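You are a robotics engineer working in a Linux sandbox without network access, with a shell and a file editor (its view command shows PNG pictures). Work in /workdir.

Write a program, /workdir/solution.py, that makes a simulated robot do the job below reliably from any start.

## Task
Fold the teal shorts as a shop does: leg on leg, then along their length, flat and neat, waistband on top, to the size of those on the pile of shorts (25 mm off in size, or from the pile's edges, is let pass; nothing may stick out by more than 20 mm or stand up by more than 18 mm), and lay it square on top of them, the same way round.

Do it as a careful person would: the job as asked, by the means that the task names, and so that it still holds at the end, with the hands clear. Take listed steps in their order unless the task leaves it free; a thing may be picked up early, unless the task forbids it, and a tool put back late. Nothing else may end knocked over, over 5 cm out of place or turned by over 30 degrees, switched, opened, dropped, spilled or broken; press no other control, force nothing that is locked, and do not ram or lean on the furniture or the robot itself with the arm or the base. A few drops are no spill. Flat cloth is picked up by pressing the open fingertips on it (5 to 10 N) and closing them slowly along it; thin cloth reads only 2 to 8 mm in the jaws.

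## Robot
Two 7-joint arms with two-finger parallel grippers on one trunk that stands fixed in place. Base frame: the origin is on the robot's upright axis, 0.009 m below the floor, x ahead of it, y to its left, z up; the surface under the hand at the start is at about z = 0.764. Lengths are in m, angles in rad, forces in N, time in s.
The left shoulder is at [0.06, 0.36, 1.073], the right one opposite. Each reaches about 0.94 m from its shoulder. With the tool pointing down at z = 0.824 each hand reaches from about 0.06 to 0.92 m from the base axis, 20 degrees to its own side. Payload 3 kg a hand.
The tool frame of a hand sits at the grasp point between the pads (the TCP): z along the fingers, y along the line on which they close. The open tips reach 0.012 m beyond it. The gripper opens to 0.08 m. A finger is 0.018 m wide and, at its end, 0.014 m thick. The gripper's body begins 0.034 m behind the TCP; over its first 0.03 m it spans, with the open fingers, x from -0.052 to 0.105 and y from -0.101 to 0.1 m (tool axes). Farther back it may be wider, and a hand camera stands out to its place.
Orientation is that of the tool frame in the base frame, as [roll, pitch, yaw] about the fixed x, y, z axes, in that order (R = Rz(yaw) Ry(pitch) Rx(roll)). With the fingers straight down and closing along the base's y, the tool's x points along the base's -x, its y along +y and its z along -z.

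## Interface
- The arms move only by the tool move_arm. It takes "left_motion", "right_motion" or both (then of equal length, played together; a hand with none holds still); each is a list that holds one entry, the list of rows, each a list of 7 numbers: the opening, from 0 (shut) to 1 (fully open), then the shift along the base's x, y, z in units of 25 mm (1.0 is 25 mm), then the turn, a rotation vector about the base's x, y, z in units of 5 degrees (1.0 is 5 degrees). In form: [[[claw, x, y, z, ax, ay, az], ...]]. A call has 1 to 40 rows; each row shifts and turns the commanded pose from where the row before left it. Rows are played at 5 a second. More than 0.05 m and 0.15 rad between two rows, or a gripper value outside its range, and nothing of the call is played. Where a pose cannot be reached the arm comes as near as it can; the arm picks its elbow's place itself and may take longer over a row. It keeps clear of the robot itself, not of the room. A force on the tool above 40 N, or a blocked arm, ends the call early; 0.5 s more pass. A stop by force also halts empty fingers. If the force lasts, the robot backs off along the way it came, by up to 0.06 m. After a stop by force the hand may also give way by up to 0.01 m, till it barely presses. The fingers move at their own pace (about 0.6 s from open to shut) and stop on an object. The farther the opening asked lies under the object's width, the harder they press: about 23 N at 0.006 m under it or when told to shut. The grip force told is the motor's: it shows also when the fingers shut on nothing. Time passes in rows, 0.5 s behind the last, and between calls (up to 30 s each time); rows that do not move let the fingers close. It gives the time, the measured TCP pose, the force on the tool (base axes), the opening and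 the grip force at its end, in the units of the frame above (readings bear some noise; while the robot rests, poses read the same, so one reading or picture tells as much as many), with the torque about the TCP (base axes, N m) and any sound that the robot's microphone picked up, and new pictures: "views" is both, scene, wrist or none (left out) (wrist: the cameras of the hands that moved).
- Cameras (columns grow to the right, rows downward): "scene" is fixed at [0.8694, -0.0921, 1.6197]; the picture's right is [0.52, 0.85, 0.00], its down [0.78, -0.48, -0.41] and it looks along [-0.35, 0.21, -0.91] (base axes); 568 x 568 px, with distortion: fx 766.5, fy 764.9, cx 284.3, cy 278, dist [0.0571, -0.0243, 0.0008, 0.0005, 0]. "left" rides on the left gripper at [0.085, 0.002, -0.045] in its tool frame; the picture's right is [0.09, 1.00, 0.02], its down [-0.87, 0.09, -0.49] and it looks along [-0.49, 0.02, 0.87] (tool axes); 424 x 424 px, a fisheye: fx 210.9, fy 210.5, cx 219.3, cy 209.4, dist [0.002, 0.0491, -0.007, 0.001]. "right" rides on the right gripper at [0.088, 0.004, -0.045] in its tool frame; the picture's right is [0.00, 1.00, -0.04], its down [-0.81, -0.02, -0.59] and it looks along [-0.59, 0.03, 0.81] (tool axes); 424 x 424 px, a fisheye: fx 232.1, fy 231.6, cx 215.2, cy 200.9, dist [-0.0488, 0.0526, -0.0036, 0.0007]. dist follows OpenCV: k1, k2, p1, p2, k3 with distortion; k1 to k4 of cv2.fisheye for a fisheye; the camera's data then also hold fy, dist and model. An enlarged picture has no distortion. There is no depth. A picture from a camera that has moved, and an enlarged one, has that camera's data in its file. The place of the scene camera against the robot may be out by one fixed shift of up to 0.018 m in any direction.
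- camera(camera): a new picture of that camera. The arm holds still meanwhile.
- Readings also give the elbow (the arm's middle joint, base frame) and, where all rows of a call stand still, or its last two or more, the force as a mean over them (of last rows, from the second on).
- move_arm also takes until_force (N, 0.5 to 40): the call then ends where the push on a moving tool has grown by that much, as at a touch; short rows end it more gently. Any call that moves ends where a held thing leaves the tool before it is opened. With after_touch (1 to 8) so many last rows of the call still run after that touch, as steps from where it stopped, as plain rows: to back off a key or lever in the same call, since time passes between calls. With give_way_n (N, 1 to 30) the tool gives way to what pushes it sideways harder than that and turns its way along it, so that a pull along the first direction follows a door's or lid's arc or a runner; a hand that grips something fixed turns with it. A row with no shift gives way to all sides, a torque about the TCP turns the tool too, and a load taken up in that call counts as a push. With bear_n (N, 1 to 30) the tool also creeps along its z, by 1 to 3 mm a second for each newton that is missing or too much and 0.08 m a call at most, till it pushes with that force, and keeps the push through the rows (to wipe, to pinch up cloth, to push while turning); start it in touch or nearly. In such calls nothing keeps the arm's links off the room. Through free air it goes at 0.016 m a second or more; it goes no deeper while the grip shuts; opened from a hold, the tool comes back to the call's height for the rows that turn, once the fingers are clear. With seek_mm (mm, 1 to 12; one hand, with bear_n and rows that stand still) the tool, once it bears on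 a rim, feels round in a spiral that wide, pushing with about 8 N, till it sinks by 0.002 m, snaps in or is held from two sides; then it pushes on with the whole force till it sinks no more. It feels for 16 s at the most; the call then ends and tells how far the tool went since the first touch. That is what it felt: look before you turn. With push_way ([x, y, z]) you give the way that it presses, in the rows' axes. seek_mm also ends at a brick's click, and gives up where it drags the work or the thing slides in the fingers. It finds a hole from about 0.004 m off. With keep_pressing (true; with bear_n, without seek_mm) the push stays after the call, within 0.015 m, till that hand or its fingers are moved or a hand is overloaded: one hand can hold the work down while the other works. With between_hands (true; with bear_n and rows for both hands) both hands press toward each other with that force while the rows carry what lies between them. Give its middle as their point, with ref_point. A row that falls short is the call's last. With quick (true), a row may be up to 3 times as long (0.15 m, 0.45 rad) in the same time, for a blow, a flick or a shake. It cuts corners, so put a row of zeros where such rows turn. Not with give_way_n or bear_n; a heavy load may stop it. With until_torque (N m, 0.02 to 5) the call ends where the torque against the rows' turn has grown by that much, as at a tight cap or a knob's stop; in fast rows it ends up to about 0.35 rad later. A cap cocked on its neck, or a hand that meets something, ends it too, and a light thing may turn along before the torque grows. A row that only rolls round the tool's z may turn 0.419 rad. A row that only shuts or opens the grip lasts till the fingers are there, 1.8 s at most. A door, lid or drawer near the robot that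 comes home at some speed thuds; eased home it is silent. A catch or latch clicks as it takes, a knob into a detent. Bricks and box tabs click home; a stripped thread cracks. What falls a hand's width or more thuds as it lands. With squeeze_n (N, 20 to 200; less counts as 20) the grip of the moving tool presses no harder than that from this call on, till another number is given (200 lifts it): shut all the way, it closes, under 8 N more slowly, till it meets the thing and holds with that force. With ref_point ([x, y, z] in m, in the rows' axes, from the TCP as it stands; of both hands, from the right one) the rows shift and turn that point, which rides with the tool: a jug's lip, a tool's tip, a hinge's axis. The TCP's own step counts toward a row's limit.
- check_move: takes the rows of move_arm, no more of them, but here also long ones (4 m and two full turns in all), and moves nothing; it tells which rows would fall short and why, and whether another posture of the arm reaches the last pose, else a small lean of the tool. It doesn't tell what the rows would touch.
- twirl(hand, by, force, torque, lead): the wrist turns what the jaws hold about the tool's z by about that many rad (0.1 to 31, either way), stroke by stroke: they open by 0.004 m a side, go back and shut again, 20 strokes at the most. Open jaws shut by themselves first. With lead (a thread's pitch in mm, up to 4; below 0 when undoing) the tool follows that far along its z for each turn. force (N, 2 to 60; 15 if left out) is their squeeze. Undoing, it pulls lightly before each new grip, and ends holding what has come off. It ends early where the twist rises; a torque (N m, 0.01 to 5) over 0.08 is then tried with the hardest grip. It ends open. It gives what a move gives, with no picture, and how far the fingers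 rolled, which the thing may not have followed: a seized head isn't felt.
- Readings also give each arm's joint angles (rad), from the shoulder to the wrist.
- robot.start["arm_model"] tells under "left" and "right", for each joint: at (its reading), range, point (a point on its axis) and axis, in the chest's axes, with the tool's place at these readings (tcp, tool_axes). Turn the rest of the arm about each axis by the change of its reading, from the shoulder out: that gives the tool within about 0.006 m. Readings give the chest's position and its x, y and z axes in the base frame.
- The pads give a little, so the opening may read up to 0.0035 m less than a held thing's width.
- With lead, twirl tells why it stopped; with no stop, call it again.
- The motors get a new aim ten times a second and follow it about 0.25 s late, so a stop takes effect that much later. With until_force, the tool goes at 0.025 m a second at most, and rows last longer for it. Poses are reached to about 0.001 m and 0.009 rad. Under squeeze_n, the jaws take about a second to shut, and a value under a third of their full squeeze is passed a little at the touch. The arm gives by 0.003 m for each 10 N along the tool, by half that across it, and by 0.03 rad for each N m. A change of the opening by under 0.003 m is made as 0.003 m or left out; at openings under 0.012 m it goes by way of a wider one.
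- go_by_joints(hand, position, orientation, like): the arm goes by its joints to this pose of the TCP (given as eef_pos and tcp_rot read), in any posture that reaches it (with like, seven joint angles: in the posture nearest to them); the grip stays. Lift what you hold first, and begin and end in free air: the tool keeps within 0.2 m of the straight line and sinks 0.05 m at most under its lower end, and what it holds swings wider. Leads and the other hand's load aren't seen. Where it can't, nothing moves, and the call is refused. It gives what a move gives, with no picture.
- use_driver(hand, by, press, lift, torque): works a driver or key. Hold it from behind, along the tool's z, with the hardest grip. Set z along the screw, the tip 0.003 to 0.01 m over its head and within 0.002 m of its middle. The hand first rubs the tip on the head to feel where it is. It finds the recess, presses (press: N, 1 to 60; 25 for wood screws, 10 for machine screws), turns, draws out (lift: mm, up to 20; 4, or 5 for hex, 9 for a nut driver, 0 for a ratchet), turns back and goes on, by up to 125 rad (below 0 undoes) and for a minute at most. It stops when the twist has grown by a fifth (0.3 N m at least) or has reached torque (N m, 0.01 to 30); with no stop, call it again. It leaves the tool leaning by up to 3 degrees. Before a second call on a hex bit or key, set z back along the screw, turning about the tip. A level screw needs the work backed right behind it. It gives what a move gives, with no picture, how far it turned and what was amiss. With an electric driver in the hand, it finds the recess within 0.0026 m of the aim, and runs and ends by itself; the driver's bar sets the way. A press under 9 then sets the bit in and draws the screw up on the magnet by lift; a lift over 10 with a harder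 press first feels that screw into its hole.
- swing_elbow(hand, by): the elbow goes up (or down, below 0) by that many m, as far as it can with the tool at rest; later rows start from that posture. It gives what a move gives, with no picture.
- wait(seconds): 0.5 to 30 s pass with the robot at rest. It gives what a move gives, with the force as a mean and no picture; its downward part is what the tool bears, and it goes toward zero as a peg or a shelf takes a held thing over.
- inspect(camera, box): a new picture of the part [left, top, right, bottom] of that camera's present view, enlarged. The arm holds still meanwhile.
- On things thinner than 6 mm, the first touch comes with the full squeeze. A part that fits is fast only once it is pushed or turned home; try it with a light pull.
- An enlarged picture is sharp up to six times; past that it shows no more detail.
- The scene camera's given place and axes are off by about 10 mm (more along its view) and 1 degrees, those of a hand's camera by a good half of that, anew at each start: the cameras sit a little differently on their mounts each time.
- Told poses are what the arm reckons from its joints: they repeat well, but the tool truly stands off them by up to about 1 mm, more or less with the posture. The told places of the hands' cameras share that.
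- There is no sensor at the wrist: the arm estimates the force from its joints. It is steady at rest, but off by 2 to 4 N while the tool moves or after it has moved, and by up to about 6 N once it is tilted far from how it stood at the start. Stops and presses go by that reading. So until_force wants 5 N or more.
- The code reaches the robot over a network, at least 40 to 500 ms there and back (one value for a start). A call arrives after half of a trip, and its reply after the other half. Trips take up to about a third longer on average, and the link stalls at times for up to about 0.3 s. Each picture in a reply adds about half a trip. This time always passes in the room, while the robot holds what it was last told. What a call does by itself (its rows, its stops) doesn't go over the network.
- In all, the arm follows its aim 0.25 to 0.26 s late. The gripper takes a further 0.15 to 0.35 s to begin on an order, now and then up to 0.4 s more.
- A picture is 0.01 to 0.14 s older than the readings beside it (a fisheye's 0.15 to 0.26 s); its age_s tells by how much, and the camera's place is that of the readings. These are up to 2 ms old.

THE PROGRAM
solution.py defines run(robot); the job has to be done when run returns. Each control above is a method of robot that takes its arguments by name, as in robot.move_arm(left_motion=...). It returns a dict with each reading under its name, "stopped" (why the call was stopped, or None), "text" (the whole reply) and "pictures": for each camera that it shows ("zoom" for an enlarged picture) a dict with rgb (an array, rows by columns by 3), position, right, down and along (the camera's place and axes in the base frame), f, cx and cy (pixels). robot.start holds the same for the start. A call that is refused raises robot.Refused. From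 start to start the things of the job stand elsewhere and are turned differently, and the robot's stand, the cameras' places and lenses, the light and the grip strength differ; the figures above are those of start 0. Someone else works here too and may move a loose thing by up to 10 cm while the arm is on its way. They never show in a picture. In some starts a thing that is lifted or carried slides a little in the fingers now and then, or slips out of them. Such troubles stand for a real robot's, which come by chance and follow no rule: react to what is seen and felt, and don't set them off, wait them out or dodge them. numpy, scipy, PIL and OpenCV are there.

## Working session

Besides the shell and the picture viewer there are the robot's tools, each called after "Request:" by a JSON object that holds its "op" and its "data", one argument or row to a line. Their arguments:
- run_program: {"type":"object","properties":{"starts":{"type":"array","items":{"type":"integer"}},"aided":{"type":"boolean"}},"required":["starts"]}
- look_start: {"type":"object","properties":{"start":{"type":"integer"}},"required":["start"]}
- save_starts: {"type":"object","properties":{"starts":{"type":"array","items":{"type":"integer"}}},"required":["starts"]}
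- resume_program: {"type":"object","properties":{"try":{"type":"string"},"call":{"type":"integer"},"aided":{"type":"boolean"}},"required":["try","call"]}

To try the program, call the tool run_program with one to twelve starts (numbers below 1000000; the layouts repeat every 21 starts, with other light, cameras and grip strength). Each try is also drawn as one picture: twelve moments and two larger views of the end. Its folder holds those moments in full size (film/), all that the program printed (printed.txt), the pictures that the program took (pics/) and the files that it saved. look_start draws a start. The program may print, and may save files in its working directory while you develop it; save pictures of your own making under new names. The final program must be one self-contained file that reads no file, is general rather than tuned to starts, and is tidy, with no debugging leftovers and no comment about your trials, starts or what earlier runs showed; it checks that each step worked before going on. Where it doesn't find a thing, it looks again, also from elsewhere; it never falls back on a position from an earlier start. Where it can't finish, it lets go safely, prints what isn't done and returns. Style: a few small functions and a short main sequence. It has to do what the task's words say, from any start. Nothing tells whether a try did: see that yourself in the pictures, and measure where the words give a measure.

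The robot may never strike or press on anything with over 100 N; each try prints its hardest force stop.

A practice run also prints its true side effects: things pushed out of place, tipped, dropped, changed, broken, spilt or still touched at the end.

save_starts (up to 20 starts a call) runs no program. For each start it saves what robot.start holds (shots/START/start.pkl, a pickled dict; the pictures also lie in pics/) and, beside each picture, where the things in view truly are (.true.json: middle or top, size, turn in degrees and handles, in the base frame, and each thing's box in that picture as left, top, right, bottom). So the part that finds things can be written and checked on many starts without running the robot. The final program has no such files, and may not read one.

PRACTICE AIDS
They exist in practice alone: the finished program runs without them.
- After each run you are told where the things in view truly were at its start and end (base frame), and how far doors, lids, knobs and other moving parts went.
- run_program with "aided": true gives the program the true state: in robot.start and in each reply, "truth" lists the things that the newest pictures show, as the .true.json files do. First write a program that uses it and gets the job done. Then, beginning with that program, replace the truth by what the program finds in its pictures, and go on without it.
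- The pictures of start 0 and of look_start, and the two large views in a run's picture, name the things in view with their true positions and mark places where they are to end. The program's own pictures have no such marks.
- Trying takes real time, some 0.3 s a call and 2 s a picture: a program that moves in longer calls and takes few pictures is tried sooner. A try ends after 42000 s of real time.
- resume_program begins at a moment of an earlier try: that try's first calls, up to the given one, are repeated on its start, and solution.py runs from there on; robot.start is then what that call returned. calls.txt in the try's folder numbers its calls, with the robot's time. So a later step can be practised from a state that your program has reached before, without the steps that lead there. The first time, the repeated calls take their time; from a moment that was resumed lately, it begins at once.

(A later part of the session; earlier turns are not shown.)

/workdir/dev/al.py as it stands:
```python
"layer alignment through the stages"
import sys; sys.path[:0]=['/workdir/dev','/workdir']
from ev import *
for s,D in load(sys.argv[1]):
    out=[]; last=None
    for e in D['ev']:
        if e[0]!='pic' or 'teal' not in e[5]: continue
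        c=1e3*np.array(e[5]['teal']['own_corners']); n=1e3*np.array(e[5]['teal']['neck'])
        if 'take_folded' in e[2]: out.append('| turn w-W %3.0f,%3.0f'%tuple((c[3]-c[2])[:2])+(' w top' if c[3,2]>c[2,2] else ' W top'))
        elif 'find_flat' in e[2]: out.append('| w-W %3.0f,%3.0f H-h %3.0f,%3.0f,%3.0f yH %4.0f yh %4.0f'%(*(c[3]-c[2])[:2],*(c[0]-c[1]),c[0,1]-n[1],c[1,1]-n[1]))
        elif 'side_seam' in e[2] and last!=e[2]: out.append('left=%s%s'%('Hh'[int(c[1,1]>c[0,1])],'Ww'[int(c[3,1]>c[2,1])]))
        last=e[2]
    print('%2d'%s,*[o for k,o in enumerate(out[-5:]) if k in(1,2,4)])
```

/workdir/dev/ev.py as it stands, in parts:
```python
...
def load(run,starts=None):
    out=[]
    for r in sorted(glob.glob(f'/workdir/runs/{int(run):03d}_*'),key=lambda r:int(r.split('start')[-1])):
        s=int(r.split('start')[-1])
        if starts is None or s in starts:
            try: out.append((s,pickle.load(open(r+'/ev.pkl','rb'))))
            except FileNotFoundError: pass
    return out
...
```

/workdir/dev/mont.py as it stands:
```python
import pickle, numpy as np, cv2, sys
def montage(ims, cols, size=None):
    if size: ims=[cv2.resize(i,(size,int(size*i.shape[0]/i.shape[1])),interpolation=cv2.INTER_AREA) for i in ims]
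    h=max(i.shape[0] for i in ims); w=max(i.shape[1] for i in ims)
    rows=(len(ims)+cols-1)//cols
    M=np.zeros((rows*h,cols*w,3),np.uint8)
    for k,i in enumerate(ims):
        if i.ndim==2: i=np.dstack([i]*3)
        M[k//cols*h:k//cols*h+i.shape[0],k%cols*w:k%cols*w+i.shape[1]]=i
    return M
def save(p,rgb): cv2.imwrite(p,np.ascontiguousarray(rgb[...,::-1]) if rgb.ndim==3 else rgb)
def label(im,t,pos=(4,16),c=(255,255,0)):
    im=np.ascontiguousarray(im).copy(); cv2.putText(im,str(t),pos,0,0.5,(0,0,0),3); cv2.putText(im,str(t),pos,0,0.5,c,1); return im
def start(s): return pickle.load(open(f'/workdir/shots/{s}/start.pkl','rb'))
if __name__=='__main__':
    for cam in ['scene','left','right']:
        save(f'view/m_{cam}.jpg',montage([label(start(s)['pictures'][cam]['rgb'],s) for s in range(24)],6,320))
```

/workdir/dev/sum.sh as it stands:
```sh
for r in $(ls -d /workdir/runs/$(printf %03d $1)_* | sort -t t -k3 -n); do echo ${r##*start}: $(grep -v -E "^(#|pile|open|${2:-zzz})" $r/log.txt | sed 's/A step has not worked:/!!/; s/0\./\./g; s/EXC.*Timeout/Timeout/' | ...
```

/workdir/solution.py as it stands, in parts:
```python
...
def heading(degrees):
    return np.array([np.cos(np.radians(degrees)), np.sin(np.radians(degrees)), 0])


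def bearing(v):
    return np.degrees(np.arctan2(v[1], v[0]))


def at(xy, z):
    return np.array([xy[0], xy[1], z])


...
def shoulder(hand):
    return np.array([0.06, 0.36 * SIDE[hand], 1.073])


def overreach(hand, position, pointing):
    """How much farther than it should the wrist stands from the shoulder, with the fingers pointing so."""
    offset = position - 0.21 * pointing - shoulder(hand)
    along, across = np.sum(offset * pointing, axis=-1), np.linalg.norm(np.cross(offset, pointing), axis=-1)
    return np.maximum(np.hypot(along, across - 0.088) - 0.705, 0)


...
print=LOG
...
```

Request:
{"op": "run_program", "data": {
  "starts": [44,45,47,53,56,58,63,69,70,76,78,83],
  "aided": true
}}

```text
start 44: the program ran to its end; ended at 458 s after 196 calls; force stops 0; side effects: none; picture: runs/073_start44/film.png
truly, at the start (base frame, m): teal shorts middle [0.72, 0.203, 0.794], its own corners (two of the hem, then the upper outer ends) [[0.67, 0.241, 0.763], [0.694, 0.132, 0.763], [0.671, 0.114, 0.788], [0.627, 0.242, 0.767]], the middle of its top edge [0.714, 0.117, 0.808], 19% lying open; folded beige shorts middle [0.72, -0.212, 0.785]; folded blue shorts middle [0.715, -0.218, 0.77]
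truly, at the end (base frame, m): teal shorts middle [0.712, -0.198, 0.801], its own corners (two of the hem, then the upper outer ends) [[0.791, -0.341, 0.794], [0.832, -0.326, 0.802], [0.874, -0.236, 0.797], [0.858, -0.233, 0.804]], the middle of its top edge [0.852, -0.059, 0.797], 32% lying open; folded beige shorts middle [0.719, -0.212, 0.784]; folded blue shorts middle [0.715, -0.218, 0.769]

start 45: the program ran to its end; ended at 442 s after 194 calls; force stops 0; side effects: none; picture: runs/073_start45/film.png
truly, at the start (base frame, m): teal shorts middle [0.692, 0.185, 0.792], its own corners (two of the hem, then the upper outer ends) [[0.642, 0.224, 0.761], [0.665, 0.115, 0.761], [0.643, 0.097, 0.785], [0.6, 0.226, 0.764]], the middle of its top edge [0.686, 0.1, 0.805], 19% lying open; folded beige shorts middle [0.673, -0.227, 0.783]; folded blue shorts middle [0.669, -0.234, 0.768]
truly, at the end (base frame, m): teal shorts middle [0.662, -0.213, 0.797], its own corners (two of the hem, then the upper outer ends) [[0.711, -0.336, 0.791], [0.737, -0.364, 0.796], [0.83, -0.242, 0.779], [0.824, -0.246, 0.794]], the middle of its top edge [0.81, -0.069, 0.801], 32% lying open; folded beige shorts middle [0.671, -0.227, 0.782]; folded blue shorts middle [0.668, -0.234, 0.767]

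start 47: the program ran to its end; ended at 454 s after 198 calls; force stops 0; side effects: none; picture: runs/073_start47/film.png
truly, at the start (base frame, m): teal shorts middle [0.698, 0.176, 0.777], its own corners (two of the hem, then the upper outer ends) [[0.652, 0.218, 0.747], [0.665, 0.108, 0.747], [0.641, 0.092, 0.771], [0.61, 0.224, 0.75]], the middle of its top edge [0.684, 0.091, 0.791], 19% lying open; folded beige shorts middle [0.662, -0.231, 0.769]; folded blue shorts middle [0.656, -0.236, 0.753]
truly, at the end (base frame, m): teal shorts middle [0.649, -0.223, 0.783], its own corners (two of the hem, then the upper outer ends) [[0.692, -0.395, 0.785], [0.719, -0.377, 0.782], [0.802, -0.261, 0.78], [0.794, -0.277, 0.787]], the middle of its top edge [0.785, -0.095, 0.779], 32% lying open; folded beige shorts middle [0.66, -0.23, 0.767]; folded blue shorts middle [0.656, -0.236, 0.753]

start 53: the program ran to its end; ended at 459 s after 196 calls; force stops 0; side effects: none; picture: runs/073_start53/film.png
truly, at the start (base frame, m): teal shorts middle [0.717, 0.238, 0.796], its own corners (two of the hem, then the upper outer ends) [[0.668, 0.276, 0.765], [0.691, 0.167, 0.765], [0.669, 0.149, 0.79], [0.625, 0.278, 0.769]], the middle of its top edge [0.712, 0.152, 0.809], 19% lying open; folded beige shorts middle [0.716, -0.176, 0.787]; folded blue shorts middle [0.712, -0.183, 0.772]
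truly, at the end (base frame, m): teal shorts middle [0.705, -0.176, 0.801], its own corners (two of the hem, then the upper outer ends) [[0.8, -0.29, 0.796], [0.783, -0.342, 0.792], [0.877, -0.193, 0.796], [0.833, -0.221, 0.811]], the middle of its top edge [0.826, -0.032, 0.801], 31% lying open; folded beige shorts middle [0.716, -0.176, 0.786]; folded blue shorts middle [0.712, -0.183, 0.771]

start 56: the program ran to its end; ended at 484 s after 200 calls; force stops 0; side effects: none; picture: runs/073_start56/film.png
truly, at the start (base frame, m): teal shorts middle [0.682, 0.3, 0.784], its own corners (two of the hem, then the upper outer ends) [[0.631, 0.335, 0.753], [0.659, 0.227, 0.753], [0.638, 0.209, 0.778], [0.588, 0.335, 0.757]], the middle of its top edge [0.68, 0.214, 0.798], 19% lying open; folded beige shorts middle [0.706, -0.125, 0.775]; folded blue shorts middle [0.701, -0.131, 0.76]
truly, at the end (base frame, m): teal shorts middle [0.699, -0.109, 0.789], its own corners (two of the hem, then the upper outer ends) [[0.781, -0.23, 0.786], [0.755, -0.269, 0.785], [0.867, -0.154, 0.771], [0.833, -0.175, 0.792]], the middle of its top edge [0.853, 0.004, 0.787], 30% lying open; folded beige shorts middle [0.705, -0.125, 0.774]; folded blue shorts middle [0.701, -0.131, 0.759]

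start 58: the program ran to its end; ended at 324 s after 133 calls; force stops 0; side effects: none; picture: runs/073_start58/film.png
truly, at the start (base frame, m): teal shorts middle [0.738, 0.159, 0.779], its own corners (two of the hem, then the upper outer ends) [[0.689, 0.199, 0.748], [0.71, 0.089, 0.748], [0.687, 0.072, 0.773], [0.646, 0.201, 0.752]], the middle of its top edge [0.73, 0.074, 0.792], 19% lying open; folded beige shorts middle [0.726, -0.261, 0.77]; folded blue shorts middle [0.722, -0.268, 0.755]
truly, at the end (base frame, m): teal shorts middle [0.701, 0.132, 0.762], its own corners (two of the hem, then the upper outer ends) [[0.719, 0.439, 0.754], [0.512, 0.153, 0.757], [0.67, 0.094, 0.759], [0.655, 0.01, 0.768]], the middle of its top edge [0.793, -0.024, 0.748], 36% lying open

start 63: the program ran to its end; ended at 484 s after 196 calls; force stops 0; side effects: none; picture: runs/073_start63/film.png
truly, at the start (base frame, m): teal shorts middle [0.714, 0.171, 0.796], its own corners (two of the hem, then the upper outer ends) [[0.661, 0.204, 0.765], [0.694, 0.098, 0.765], [0.673, 0.078, 0.789], [0.618, 0.202, 0.768]], the middle of its top edge [0.716, 0.085, 0.809], 19% lying open; folded beige shorts middle [0.74, -0.243, 0.787]; folded blue shorts middle [0.736, -0.25, 0.771]
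truly, at the end (base frame, m): teal shorts middle [0.727, -0.245, 0.801], its own corners (two of the hem, then the upper outer ends) [[0.779, -0.353, 0.797], [0.818, -0.41, 0.793], [0.884, -0.291, 0.794], [0.869, -0.27, 0.812]], the middle of its top edge [0.862, -0.1, 0.797], 32% lying open; folded beige shorts middle [0.739, -0.244, 0.786]; folded blue shorts middle [0.736, -0.25, 0.771]

start 69: the program ran to its end; ended at 515 s after 225 calls; force stops 0; side effects: none; picture: runs/073_start69/film.png
truly, at the start (base frame, m): teal shorts middle [0.708, 0.166, 0.785], its own corners (two of the hem, then the upper outer ends) [[0.658, 0.202, 0.754], [0.684, 0.094, 0.754], [0.662, 0.076, 0.778], [0.615, 0.203, 0.757]], the middle of its top edge [0.705, 0.08, 0.798], 19% lying open; folded beige shorts middle [0.695, -0.255, 0.776]; folded blue shorts middle [0.691, -0.261, 0.76]
truly, at the end (base frame, m): teal shorts middle [0.682, -0.249, 0.791], its own corners (two of the hem, then the upper outer ends) [[0.75, -0.388, 0.788], [0.791, -0.383, 0.794], [0.836, -0.273, 0.789], [0.83, -0.295, 0.797]], the middle of its top edge [0.811, -0.112, 0.799], 32% lying open; folded beige shorts middle [0.694, -0.255, 0.774]; folded blue shorts middle [0.691, -0.261, 0.76]

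start 70: the program ran to its end; ended at 487 s after 196 calls; force stops 0; side effects: none; picture: runs/073_start70/film.png
truly, at the start (base frame, m): teal shorts middle [0.697, 0.209, 0.785], its own corners (two of the hem, then the upper outer ends) [[0.644, 0.243, 0.754], [0.677, 0.136, 0.754], [0.657, 0.117, 0.778], [0.601, 0.24, 0.757]], the middle of its top edge [0.699, 0.123, 0.798], 19% lying open; folded beige shorts middle [0.726, -0.21, 0.776]; folded blue shorts middle [0.722, -0.216, 0.761]
truly, at the end (base frame, m): teal shorts middle [0.716, -0.199, 0.791], its own corners (two of the hem, then the upper outer ends) [[0.76, -0.329, 0.785], [0.788, -0.35, 0.794], [0.875, -0.247, 0.775], [0.866, -0.255, 0.792]], the middle of its top edge [0.876, -0.073, 0.793], 31% lying open; folded beige shorts middle [0.725, -0.21, 0.775]; folded blue shorts middle [0.721, -0.216, 0.76]

start 76: the program ran to its end; ended at 500 s after 198 calls; force stops 0; side effects: none; picture: runs/073_start76/film.png
truly, at the start (base frame, m): teal shorts middle [0.708, 0.164, 0.794], its own corners (two of the hem, then the upper outer ends) [[0.66, 0.205, 0.763], [0.677, 0.095, 0.763], [0.654, 0.079, 0.787], [0.618, 0.209, 0.766]], the middle of its top edge [0.697, 0.079, 0.807], 19% lying open; folded beige shorts middle [0.678, -0.238, 0.785]; folded blue shorts middle [0.673, -0.244, 0.77]
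truly, at the end (base frame, m): teal shorts middle [0.663, -0.236, 0.8], its own corners (two of the hem, then the upper outer ends) [[0.71, -0.41, 0.8], [0.74, -0.391, 0.805], [0.821, -0.266, 0.795], [0.813, -0.287, 0.802]], the middle of its top edge [0.805, -0.107, 0.801], 32% lying open; folded beige shorts middle [0.677, -0.236, 0.783]; folded blue shorts middle [0.673, -0.244, 0.769]

start 78: the program ran to its end; ended at 442 s after 196 calls; force stops 0; side effects: none; picture: runs/073_start78/film.png
truly, at the start (base frame, m): teal shorts middle [0.735, 0.173, 0.785], its own corners (two of the hem, then the upper outer ends) [[0.682, 0.207, 0.754], [0.714, 0.1, 0.754], [0.693, 0.081, 0.779], [0.639, 0.205, 0.758]], the middle of its top edge [0.736, 0.087, 0.799], 19% lying open; folded beige shorts middle [0.762, -0.229, 0.776]; folded blue shorts middle [0.758, -0.236, 0.761]
truly, at the end (base frame, m): teal shorts middle [0.747, -0.219, 0.791], its own corners (two of the hem, then the upper outer ends) [[0.82, -0.387, 0.784], [0.865, -0.348, 0.787], [0.902, -0.236, 0.782], [0.901, -0.233, 0.796]], the middle of its top edge [0.868, -0.056, 0.784], 32% lying open; folded beige shorts middle [0.761, -0.229, 0.775]; folded blue shorts middle [0.758, -0.236, 0.76]

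start 83: the program ran to its end; ended at 463 s after 197 calls; force stops 0; side effects: none; picture: runs/073_start83/film.png
truly, at the start (base frame, m): teal shorts middle [0.733, 0.234, 0.788], its own corners (two of the hem, then the upper outer ends) [[0.682, 0.27, 0.757], [0.709, 0.162, 0.757], [0.687, 0.144, 0.781], [0.639, 0.271, 0.76]], the middle of its top edge [0.73, 0.148, 0.801], 19% lying open; folded beige shorts middle [0.747, -0.193, 0.779]; folded blue shorts middle [0.743, -0.2, 0.763]
truly, at the end (base frame, m): teal shorts middle [0.738, -0.182, 0.794], its own corners (two of the hem, then the upper outer ends) [[0.814, -0.308, 0.788], [0.854, -0.314, 0.795], [0.901, -0.223, 0.788], [0.877, -0.227, 0.796]], the middle of its top edge [0.873, -0.042, 0.797], 31% lying open; folded beige shorts middle [0.746, -0.194, 0.778]; folded blue shorts middle [0.743, -0.2, 0.763]
```

```bash
cd /workdir; sh dev/sum.sh 73 'camera|on top|too far|short|flat'; python dev/fin.py 73; python dev/al.py 73;  python dev/ev.py 73 f=find_flat 'sl=[0]' res=0.002 cols=6 'x=(0.38,0.92)' 'y=(-0.15,0.38)'; python dev/ev.py 73 f=folded_outline 'sl=[-1]' res=0.0016 cols=6 'x=(0.48,0.92)' 'y=(-0.45,0.07)' dz=0.043 out=b
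```

```text
44: span .5 span .63 span .347 waist .179 -8.673 RESULT [[-.007, .014], [.014, .011]] RESULT [[-.006, .014], [.015, .001]] The teal shorts lie folded on the pile.
45: span .524 span .658 span .345 waist .171 -1.125 RESULT [[-.007, .015], [.015, .009]] RESULT [[-.009, .013], [.011, -.001]] The teal shorts lie folded on the pile.
47: span .419 span .608 span .335 waist .183 -14.265 RESULT [[-.011, -.009], [-.001, .001]] RESULT [[-.008, -.011], [-.003, -.002]] The teal shorts lie folded on the pile.
53: span .494 span .601 span .334 waist .176 -17.819 RESULT [[-.011, -.014], [.008, -.006]] RESULT [[-.01, -.016], [.008, -.014]] The teal shorts lie folded on the pile.
56: span .34 span .477 span .344 waist .158 -9.819 RESULT [[-.006, .022], [.012, .001]] RESULT [[-.004, .016], [.012, -.004]] The teal shorts lie folded on the pile.
58: span .509 span .639 span .348 waist .175 -15.945 !! a pose is out of reach TimeoutError() fold_onto_pile/take_folded_waistleft (row 13: the arm is stretched; short by 0.005 m and 0.052 rad)'] fold_onto_pile/take_folded_waist/pinchleft (row 8: the arm is stretched; short by 0.038 m and 0.0 rad)']
63: span .521 span .656 span .336 waist .191 -8.13 RESULT [[-.016, -.009], [-.0, -.005]] RESULT [[-.01, -.009], [.0, -.009]] The teal shorts lie folded on the pile.
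69: span .51 !! the cloth slipped out of the fingers span .527 span .338 waist .186 -1.222 RESULT [[-.012, .001], [-.002, .006]] RESULT [[-.013, -.001], [-.005, -.002]] The teal shorts lie folded on the pile.
70: span .342 span .623 span .348 waist .179 -13.57 RESULT [[-.011, .013], [.009, .004]] RESULT [[-.008, .012], [.009, -.0]] The teal shorts lie folded on the pile.
76: span .495 span .639 span .328 waist .194 -13.392 RESULT [[-.012, -.01], [.002, .003]] RESULT [[-.009, -.01], [-.001, -.003]] The teal shorts lie folded on the pile.
78: span .517 span .63 span .35 waist .173 -14.036 RESULT [[-.014, -.001], [-.005, .004]] RESULT [[-.011, -.003], [-.003, .003]] The teal shorts lie folded on the pile.
83: span .52 span .659 span .348 waist .179 -13.57 RESULT [[-.005, .026], [.009, .003]] RESULT [[-.008, .024], [.008, -.008]] !! the shorts do not lie square on the pile TimeoutError()
44 flat H-h -2,-31 w-W -4,10 top27 j5.9,7.4 land 214 258 315 307 top40 
    END H182,-278 h224,-268 W277,-184 w262,-179 top30
45 flat H-h -27,-14 w-W -2,-9 top22 j7.7,8.3 land 170 218 318 316 top37 
    END H151,-249 h174,-280 W280,-169 w274,-173 top24
47 flat H-h 15,-41 w-W -1,-13 top19 j8.3,7.8 land 189 223 298 296 top36 
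    END H161,-298 h187,-279 W265,-159 w258,-176 top21
53 flat H-h -41,33 w-W -31,-9 top27 j6.4,7.4 land 217 204 316 281 top32 
    END H187,-261 h162,-310 W278,-178 w230,-198 top27
56 flat H-h -49,34 w-W -33,-20 top20 j7.7,7.9 land 227 207 330 300 top36 
    END H199,-250 h171,-288 W288,-178 w253,-198 top20
58
63 flat H-h -5,2 w-W -5,21 top23 j5.6,7.3 land 184 214 294 300 top35 
    END H156,-248 h190,-308 W265,-195 w252,-173 top26
69 flat H-h 12,-26 w-W -1,-13 top26 j8.3,7.0 land 196 243 296 297 top36 
    END H160,-276 h201,-277 W261,-174 w252,-195 top23
70 flat H-h -1,4 w-W -6,-7 top24 j8.7,9.3 land 173 222 312 312 top40 
    END H158,-258 h186,-279 W273,-177 w264,-185 top25
76 flat H-h 7,-25 w-W -0,-20 top23 j8.0,7.8 land 177 227 302 303 top40 
    END H158,-311 h188,-292 W269,-167 w261,-188 top25
78 flat H-h 25,-59 w-W 6,8 top26 j6.6,6.6 land 179 237 293 302 top39 
    END H154,-304 h205,-273 W260,-168 w259,-165 top26
83 flat H-h -6,-14 w-W -6,-5 top19 j7.4,7.5 land 220 246 312 294 top39 
    END H177,-258 h216,-270 W275,-186 w250,-186 top26
44 | turn w-W -15,  9 w top | w-W  -3, 13 H-h -26,-23, 26 yH -254 yh -231 | w-W  -5,  9 H-h -26,-35, 28 yH -266 yh -231
45 | turn w-W -15, -6 w top | w-W   2, -6 H-h -42, 53, 28 yH -214 yh -267 | w-W  -1, -9 H-h -43,-19, 18 yH -280 yh -261
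47 | turn w-W -17,-17 W top | w-W   0,-12 H-h  -7,-43, 21 yH -263 yh -220 | w-W  -2,-13 H-h  -6,-41, 19 yH -265 yh -224
53 | turn w-W -24, -8 W top | w-W -27,-15 H-h -38, 51,-10 yH -222 yh -273 | w-W -29,-14 H-h -25, 29,-21 yH -248 yh -277
56 | turn w-W -27,-19 W top | w-W -28,-20 H-h -30, 33,-16 yH -220 yh -253 | w-W -32,-21 H-h -31, 33,-19 yH -220 yh -253
58 | turn w-W -25,  5 W top
63 | turn w-W -19, 29 w top | w-W   2, 24 H-h -38, 89, 36 yH -182 yh -271 | w-W  -7, 21 H-h -31,  0, 26 yH -272 yh -272
69 | turn w-W -11,-13 W top | w-W   1, -7 H-h  -7,-27, 23 yH -283 yh -256 | w-W   1,-13 H-h  -7,-27, 23 yH -282 yh -255
70 | turn w-W -17, -4 W top | w-W  -4, -3 H-h -43, 55, 37 yH -240 yh -295 | w-W  -6, -7 H-h -40,  4, 39 yH -296 yh -300
76 | turn w-W -17,-13 w top | w-W   1,-15 H-h -28,-18, 36 yH -267 yh -249 | w-W   0,-20 H-h -24,-25, 31 yH -271 yh -246
78 | turn w-W -11, 10 W top | w-W   0, 14 H-h -41, 40, 45 yH -238 yh -278 | w-W   5,  9 H-h   0,-60, 35 yH -336 yh -276
83 | turn w-W -15, -8 W top | w-W  -4, -5 H-h -24,-16, 20 yH -252 yh -236 | w-W  -5, -6 H-h -23,-17, 19 yH -255 yh -238
```

View /workdir/view/a.jpg

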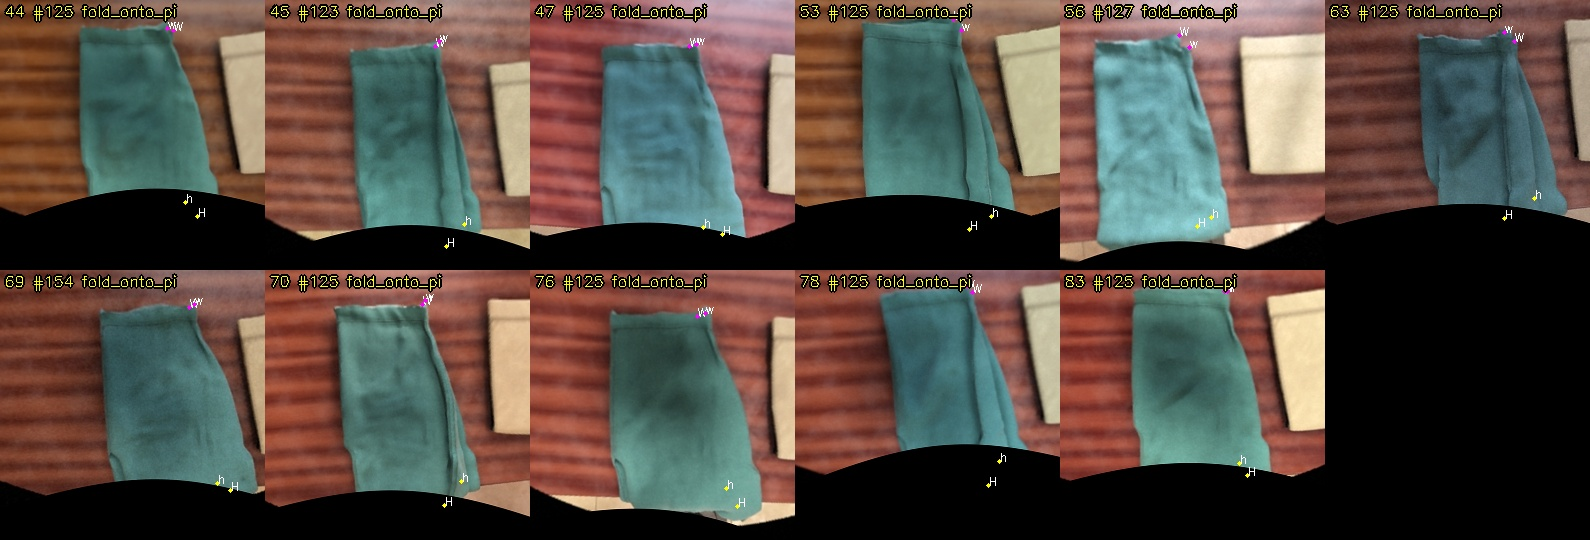

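View /workdir/view/b.jpg

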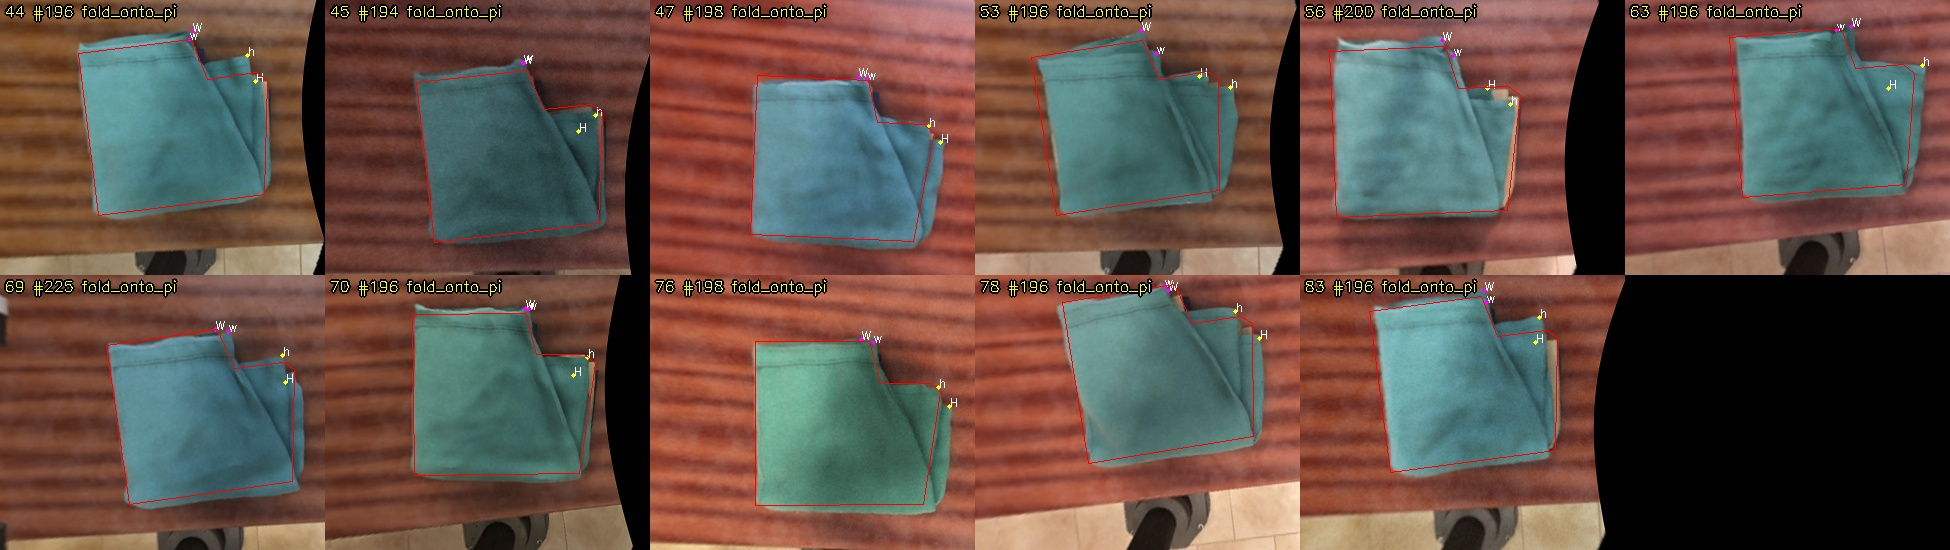

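```bash
cd /workdir && cp -r src src_073 && cat > dev/sides.py <<'E'
import sys,glob,os; sys.path.insert(0,'/workdir/dev')
from mont import *
ims=[]
for run in sorted(glob.glob('/workdir/runs/%03d_*'%int(sys.argv[1])))[eval(sys.argv[2])]:
    fs=sorted(glob.glob(run+'/s0*.png'))[-3:]
    if len(fs)==3: ims+=[label(np.ascontiguousarray(cv2.imread(f)[70:250,70:730,::-1]),run.split('start')[-1]) for f in fs]
save('/workdir/view/b.jpg',montage(ims,3))
E
python dev/sides.py 73 'slice(0,9)'; python dev/ev.py 73 'f=unroll|take_folded' res=0.0016 cols=8 'x=(0.55,0.92)' 'y=(-0.08,0.32)' 'starts=[44,45,53,56,58,63,70,78]'; grep -A12 "too far" runs/073_start58/log.txt | cut -c1-130; grep -B2 -A3 "^open" runs/073_start58/log.txt | tail -6 | cut -c1-130
```

```text
too far 0.05
#102 1836|250 fold_onto_pile/fold_leg_on_leg l(0.761 0.017 0.769) F14 w3.2 r(0.579 -0.150 0.997) F1 w40.3  
#103 1859|251 fold_onto_pile/fold_leg_on_leg l(0.712 0.018 0.765) F8 w2.8 r(0.579 -0.150 0.997) F1 w40.3  
#104 1898|254 fold_leg_on_leg/unroll_seam/grip l(0.712 0.017 0.765) F3 w27.6 r(0.579 -0.150 0.997) F1 w40.3  
#105 1927|256 fold_onto_pile/fold_leg_on_leg/unroll_seam l(0.711 0.018 0.800) F3 w28.0 r(0.579 -0.149 0.997) F1 w40.3  
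#107 1968|259 fold_onto_pile/fold_leg_on_leg/unroll_seam l(0.712 0.062 0.767) F10 w12.9 r(0.579 -0.150 0.997) F2 w40.3  
#108 2003|261 fold_onto_pile/fold_leg_on_leg/unroll_seam l(0.713 0.031 0.766) F7 w80.1 r(0.579 -0.149 0.997) F2 w40.3  
#109 2023|262 unroll_seam/let_go/grip l(0.713 0.031 0.766) F7 w80.1 r(0.579 -0.149 0.997) F1 w40.3  
#110 2041|264 fold_leg_on_leg/unroll_seam/let_go l(0.712 0.030 0.863) F1 w80.1 r(0.579 -0.149 0.997) F1 w40.3  
#111 2043|265 fold_onto_pile/take_folded_waist l(0.786 0.087 1.028) F3 w80.1 r(0.579 -0.150 0.997) F1 w40.3  
waist 0.175 -15.945
#113 2047|270 fold_onto_pile/take_folded_waist l(0.825 0.151 0.900) F3 w80.1 r(0.579 -0.149 0.997) F2 w40.3  ['left hand out of re
#114 2049|272 fold_onto_pile/take_folded_waist/pinch l(0.825 0.152 0.865) F2 w59.8 r(0.789 0.016 0.827) F3 w60.2  ['left hand out 
#89 1717|223 fold_onto_pile/spread/draw_over_edge l(0.808 0.359 0.897) F2 w39.5 r(0.580 -0.150 0.998) F1 w40.3  
#90 1719|226 fold_onto_pile/spread/find_shorts l(0.650 0.190 1.109) F3 w39.5 r(0.579 -0.150 0.997) F2 w40.3  
open 1.035 [0.002, 0.005, 0.009]
#92 1722|229 fold_onto_pile/fold_leg_on_leg/side_seam l(0.847 0.010 0.949) F4 w39.5 r(0.579 -0.150 0.997) F0 w40.3  
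#94 1725|232 fold_onto_pile/fold_leg_on_leg/side_seam l(0.847 0.383 0.946) F3 w39.5 r(0.579 -0.150 0.997) F1 w40.3  
#96 1727|235 fold_onto_pile/fold_leg_on_leg/pinch l(0.776 0.388 0.785) F1 w39.5 r(0.579 -0.150 0.997) F1 w40.3  
```

View /workdir/view/b.jpg

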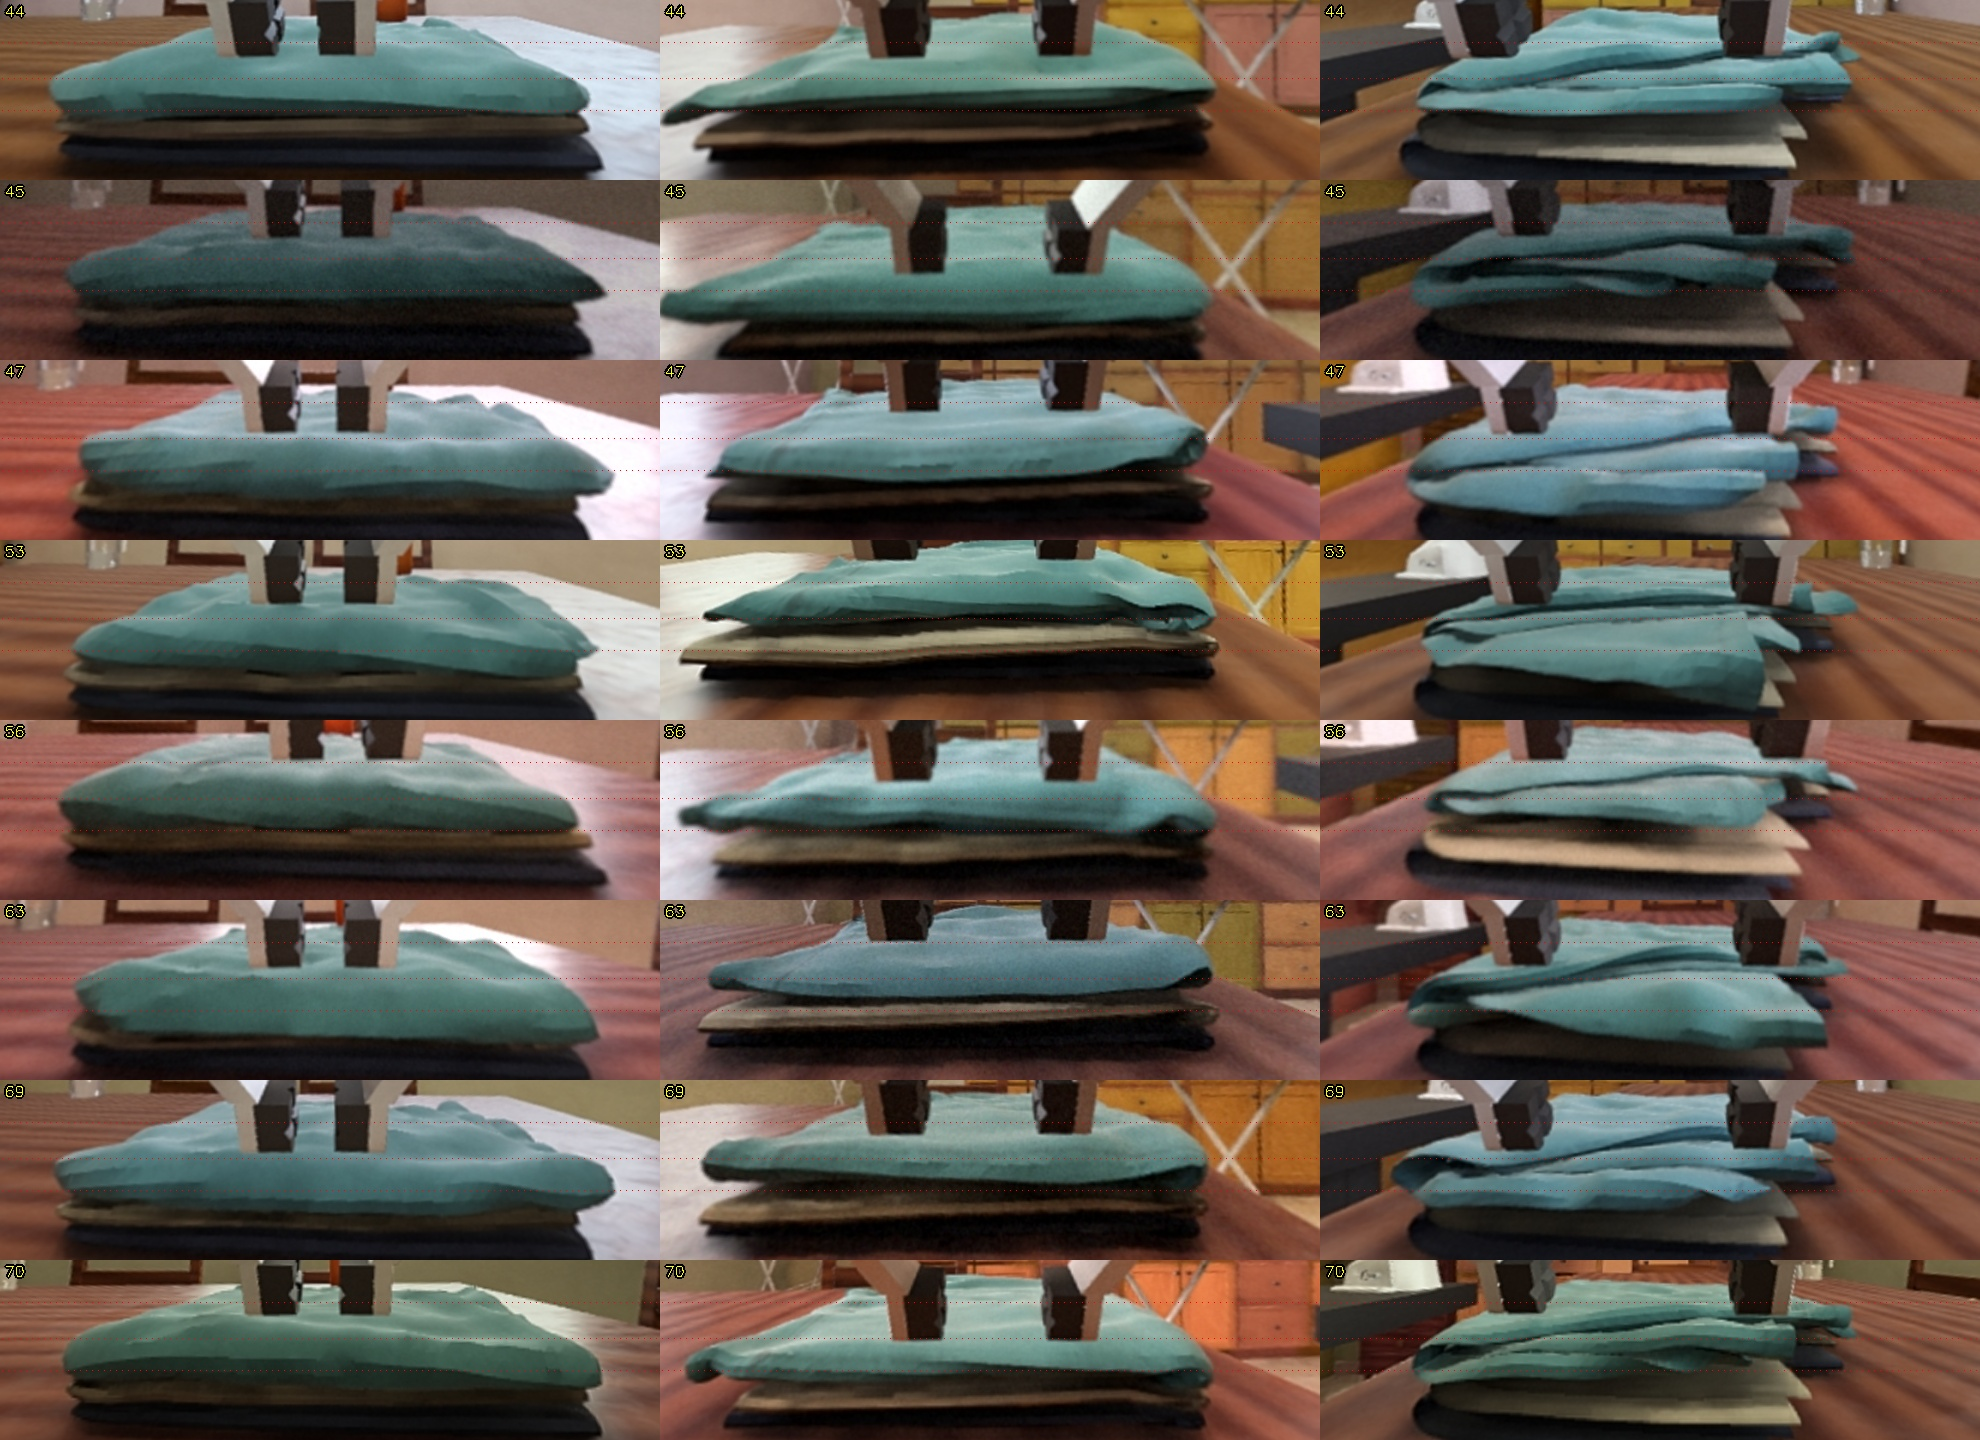

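View /workdir/view/a.jpg

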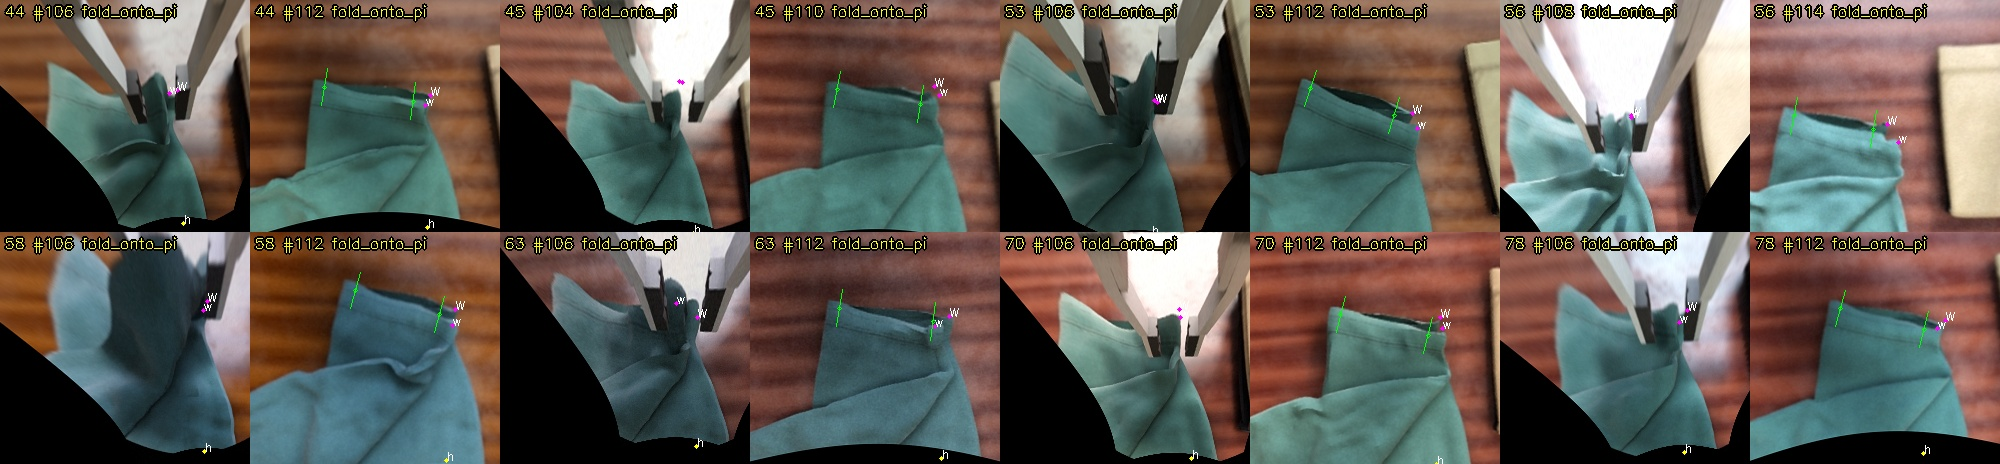

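```bash
cd /workdir && cat > dev/rm.py <<'E'
import sys,re,glob; sys.path[:0]=['/workdir/dev','/workdir']
from ev import *
import solution as S
for run in sys.argv[1:]:
  for s,D in load(run):
    who=''; log=open(glob.glob('/workdir/runs/%03d_start%d/log.txt'%(int(run),s))[0]).read()
    for e in D['ev']:
        if e[0] in('pic','read'): who=e[2]
        elif 'take_folded' in who:
            o={h:float(S.overreach(h,S.at(p,D['table']+0.016)+0.05*S.heading(S.bearing(p-S.shoulder(h))),R[:,2]))-0.05 for h,(p,R) in e[1].items()}
            p=e[1]['left'][0]; ed=D['edge'][0]+D['edge'][1]*p[1]
            pre=log[:log.index('too far')]
            print(run,s,'edge %.3f fold %.3f %.3f on %.3f over %.0f %.0f'%(ed,p[0],p[1],p[0]-ed,1e3*o['left'],1e3*o['right']),re.findall('on top.*',pre)[-1],re.findall('too far.*',log)[0]); break
E
python dev/rm.py 66 72 73 | sort -k4 -n | awk 'NR%3==0||NR>24'
```

```text
72 56 edge 0.438 fold 0.740 0.265 on 0.302 over -50 -9 on top 0.155 0.468 too far 0.06
73 45 edge 0.443 fold 0.777 0.180 on 0.334 over -37 -9 on top 0.149 0.474 too far 0.001
72 47 edge 0.448 fold 0.791 0.175 on 0.343 over -17 -8 on top 0.15 0.477 too far 0.036
73 47 edge 0.453 fold 0.791 0.169 on 0.338 over -15 -18 on top 0.148 0.477 too far 0.017
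72 46 edge 0.458 fold 0.743 0.259 on 0.285 over -50 -8 on top 0.166 0.495 too far 0.093
66 6 edge 0.461 fold 0.798 0.174 on 0.337 over -16 9 on top 0.149 0.471 too far 0.009
73 69 edge 0.462 fold 0.798 0.159 on 0.336 over -12 -7 on top 0.154 0.489 too far 0.014
72 44 edge 0.474 fold 0.782 0.193 on 0.308 over -30 -9 on top 0.155 0.471 too far 0.054
72 53 edge 0.475 fold 0.758 0.229 on 0.283 over -50 -15 on top 0.141 0.456 too far 0.085
73 44 edge 0.475 fold 0.780 0.201 on 0.305 over -39 2 on top 0.152 0.477 too far 0.05
73 53 edge 0.475 fold 0.778 0.224 on 0.303 over -34 -11 on top 0.151 0.483 too far 0.075
66 17 edge 0.479 fold 0.746 0.262 on 0.267 over -50 1 on top 0.148 0.477 too far 0.101
72 52 edge 0.482 fold 0.740 0.262 on 0.257 over -50 -22 on top 0.141 0.465 too far 0.115
73 83 edge 0.482 fold 0.770 0.208 on 0.288 over -44 -16 on top 0.146 0.462 too far 0.061
66 18 edge 0.483 fold 0.809 0.166 on 0.327 over 1 6 on top 0.15 0.48 too far 0.028
73 78 edge 0.483 fold 0.797 0.175 on 0.315 over -12 -4 on top 0.147 0.465 too far 0.038
66 15 edge 0.485 fold 0.803 0.169 on 0.318 over -5 -9 on top 0.163 0.483 too far 0.044
66 20 edge 0.488 fold 0.788 0.193 on 0.300 over -22 -4 on top 0.136 0.456 too far 0.051
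72 58 edge 0.494 fold 0.806 0.166 on 0.312 over -1 -7 on top 0.147 0.474 too far 0.059
73 58 edge 0.494 fold 0.827 0.151 on 0.332 over 24 7 on top 0.146 0.468 too far 0.05
```

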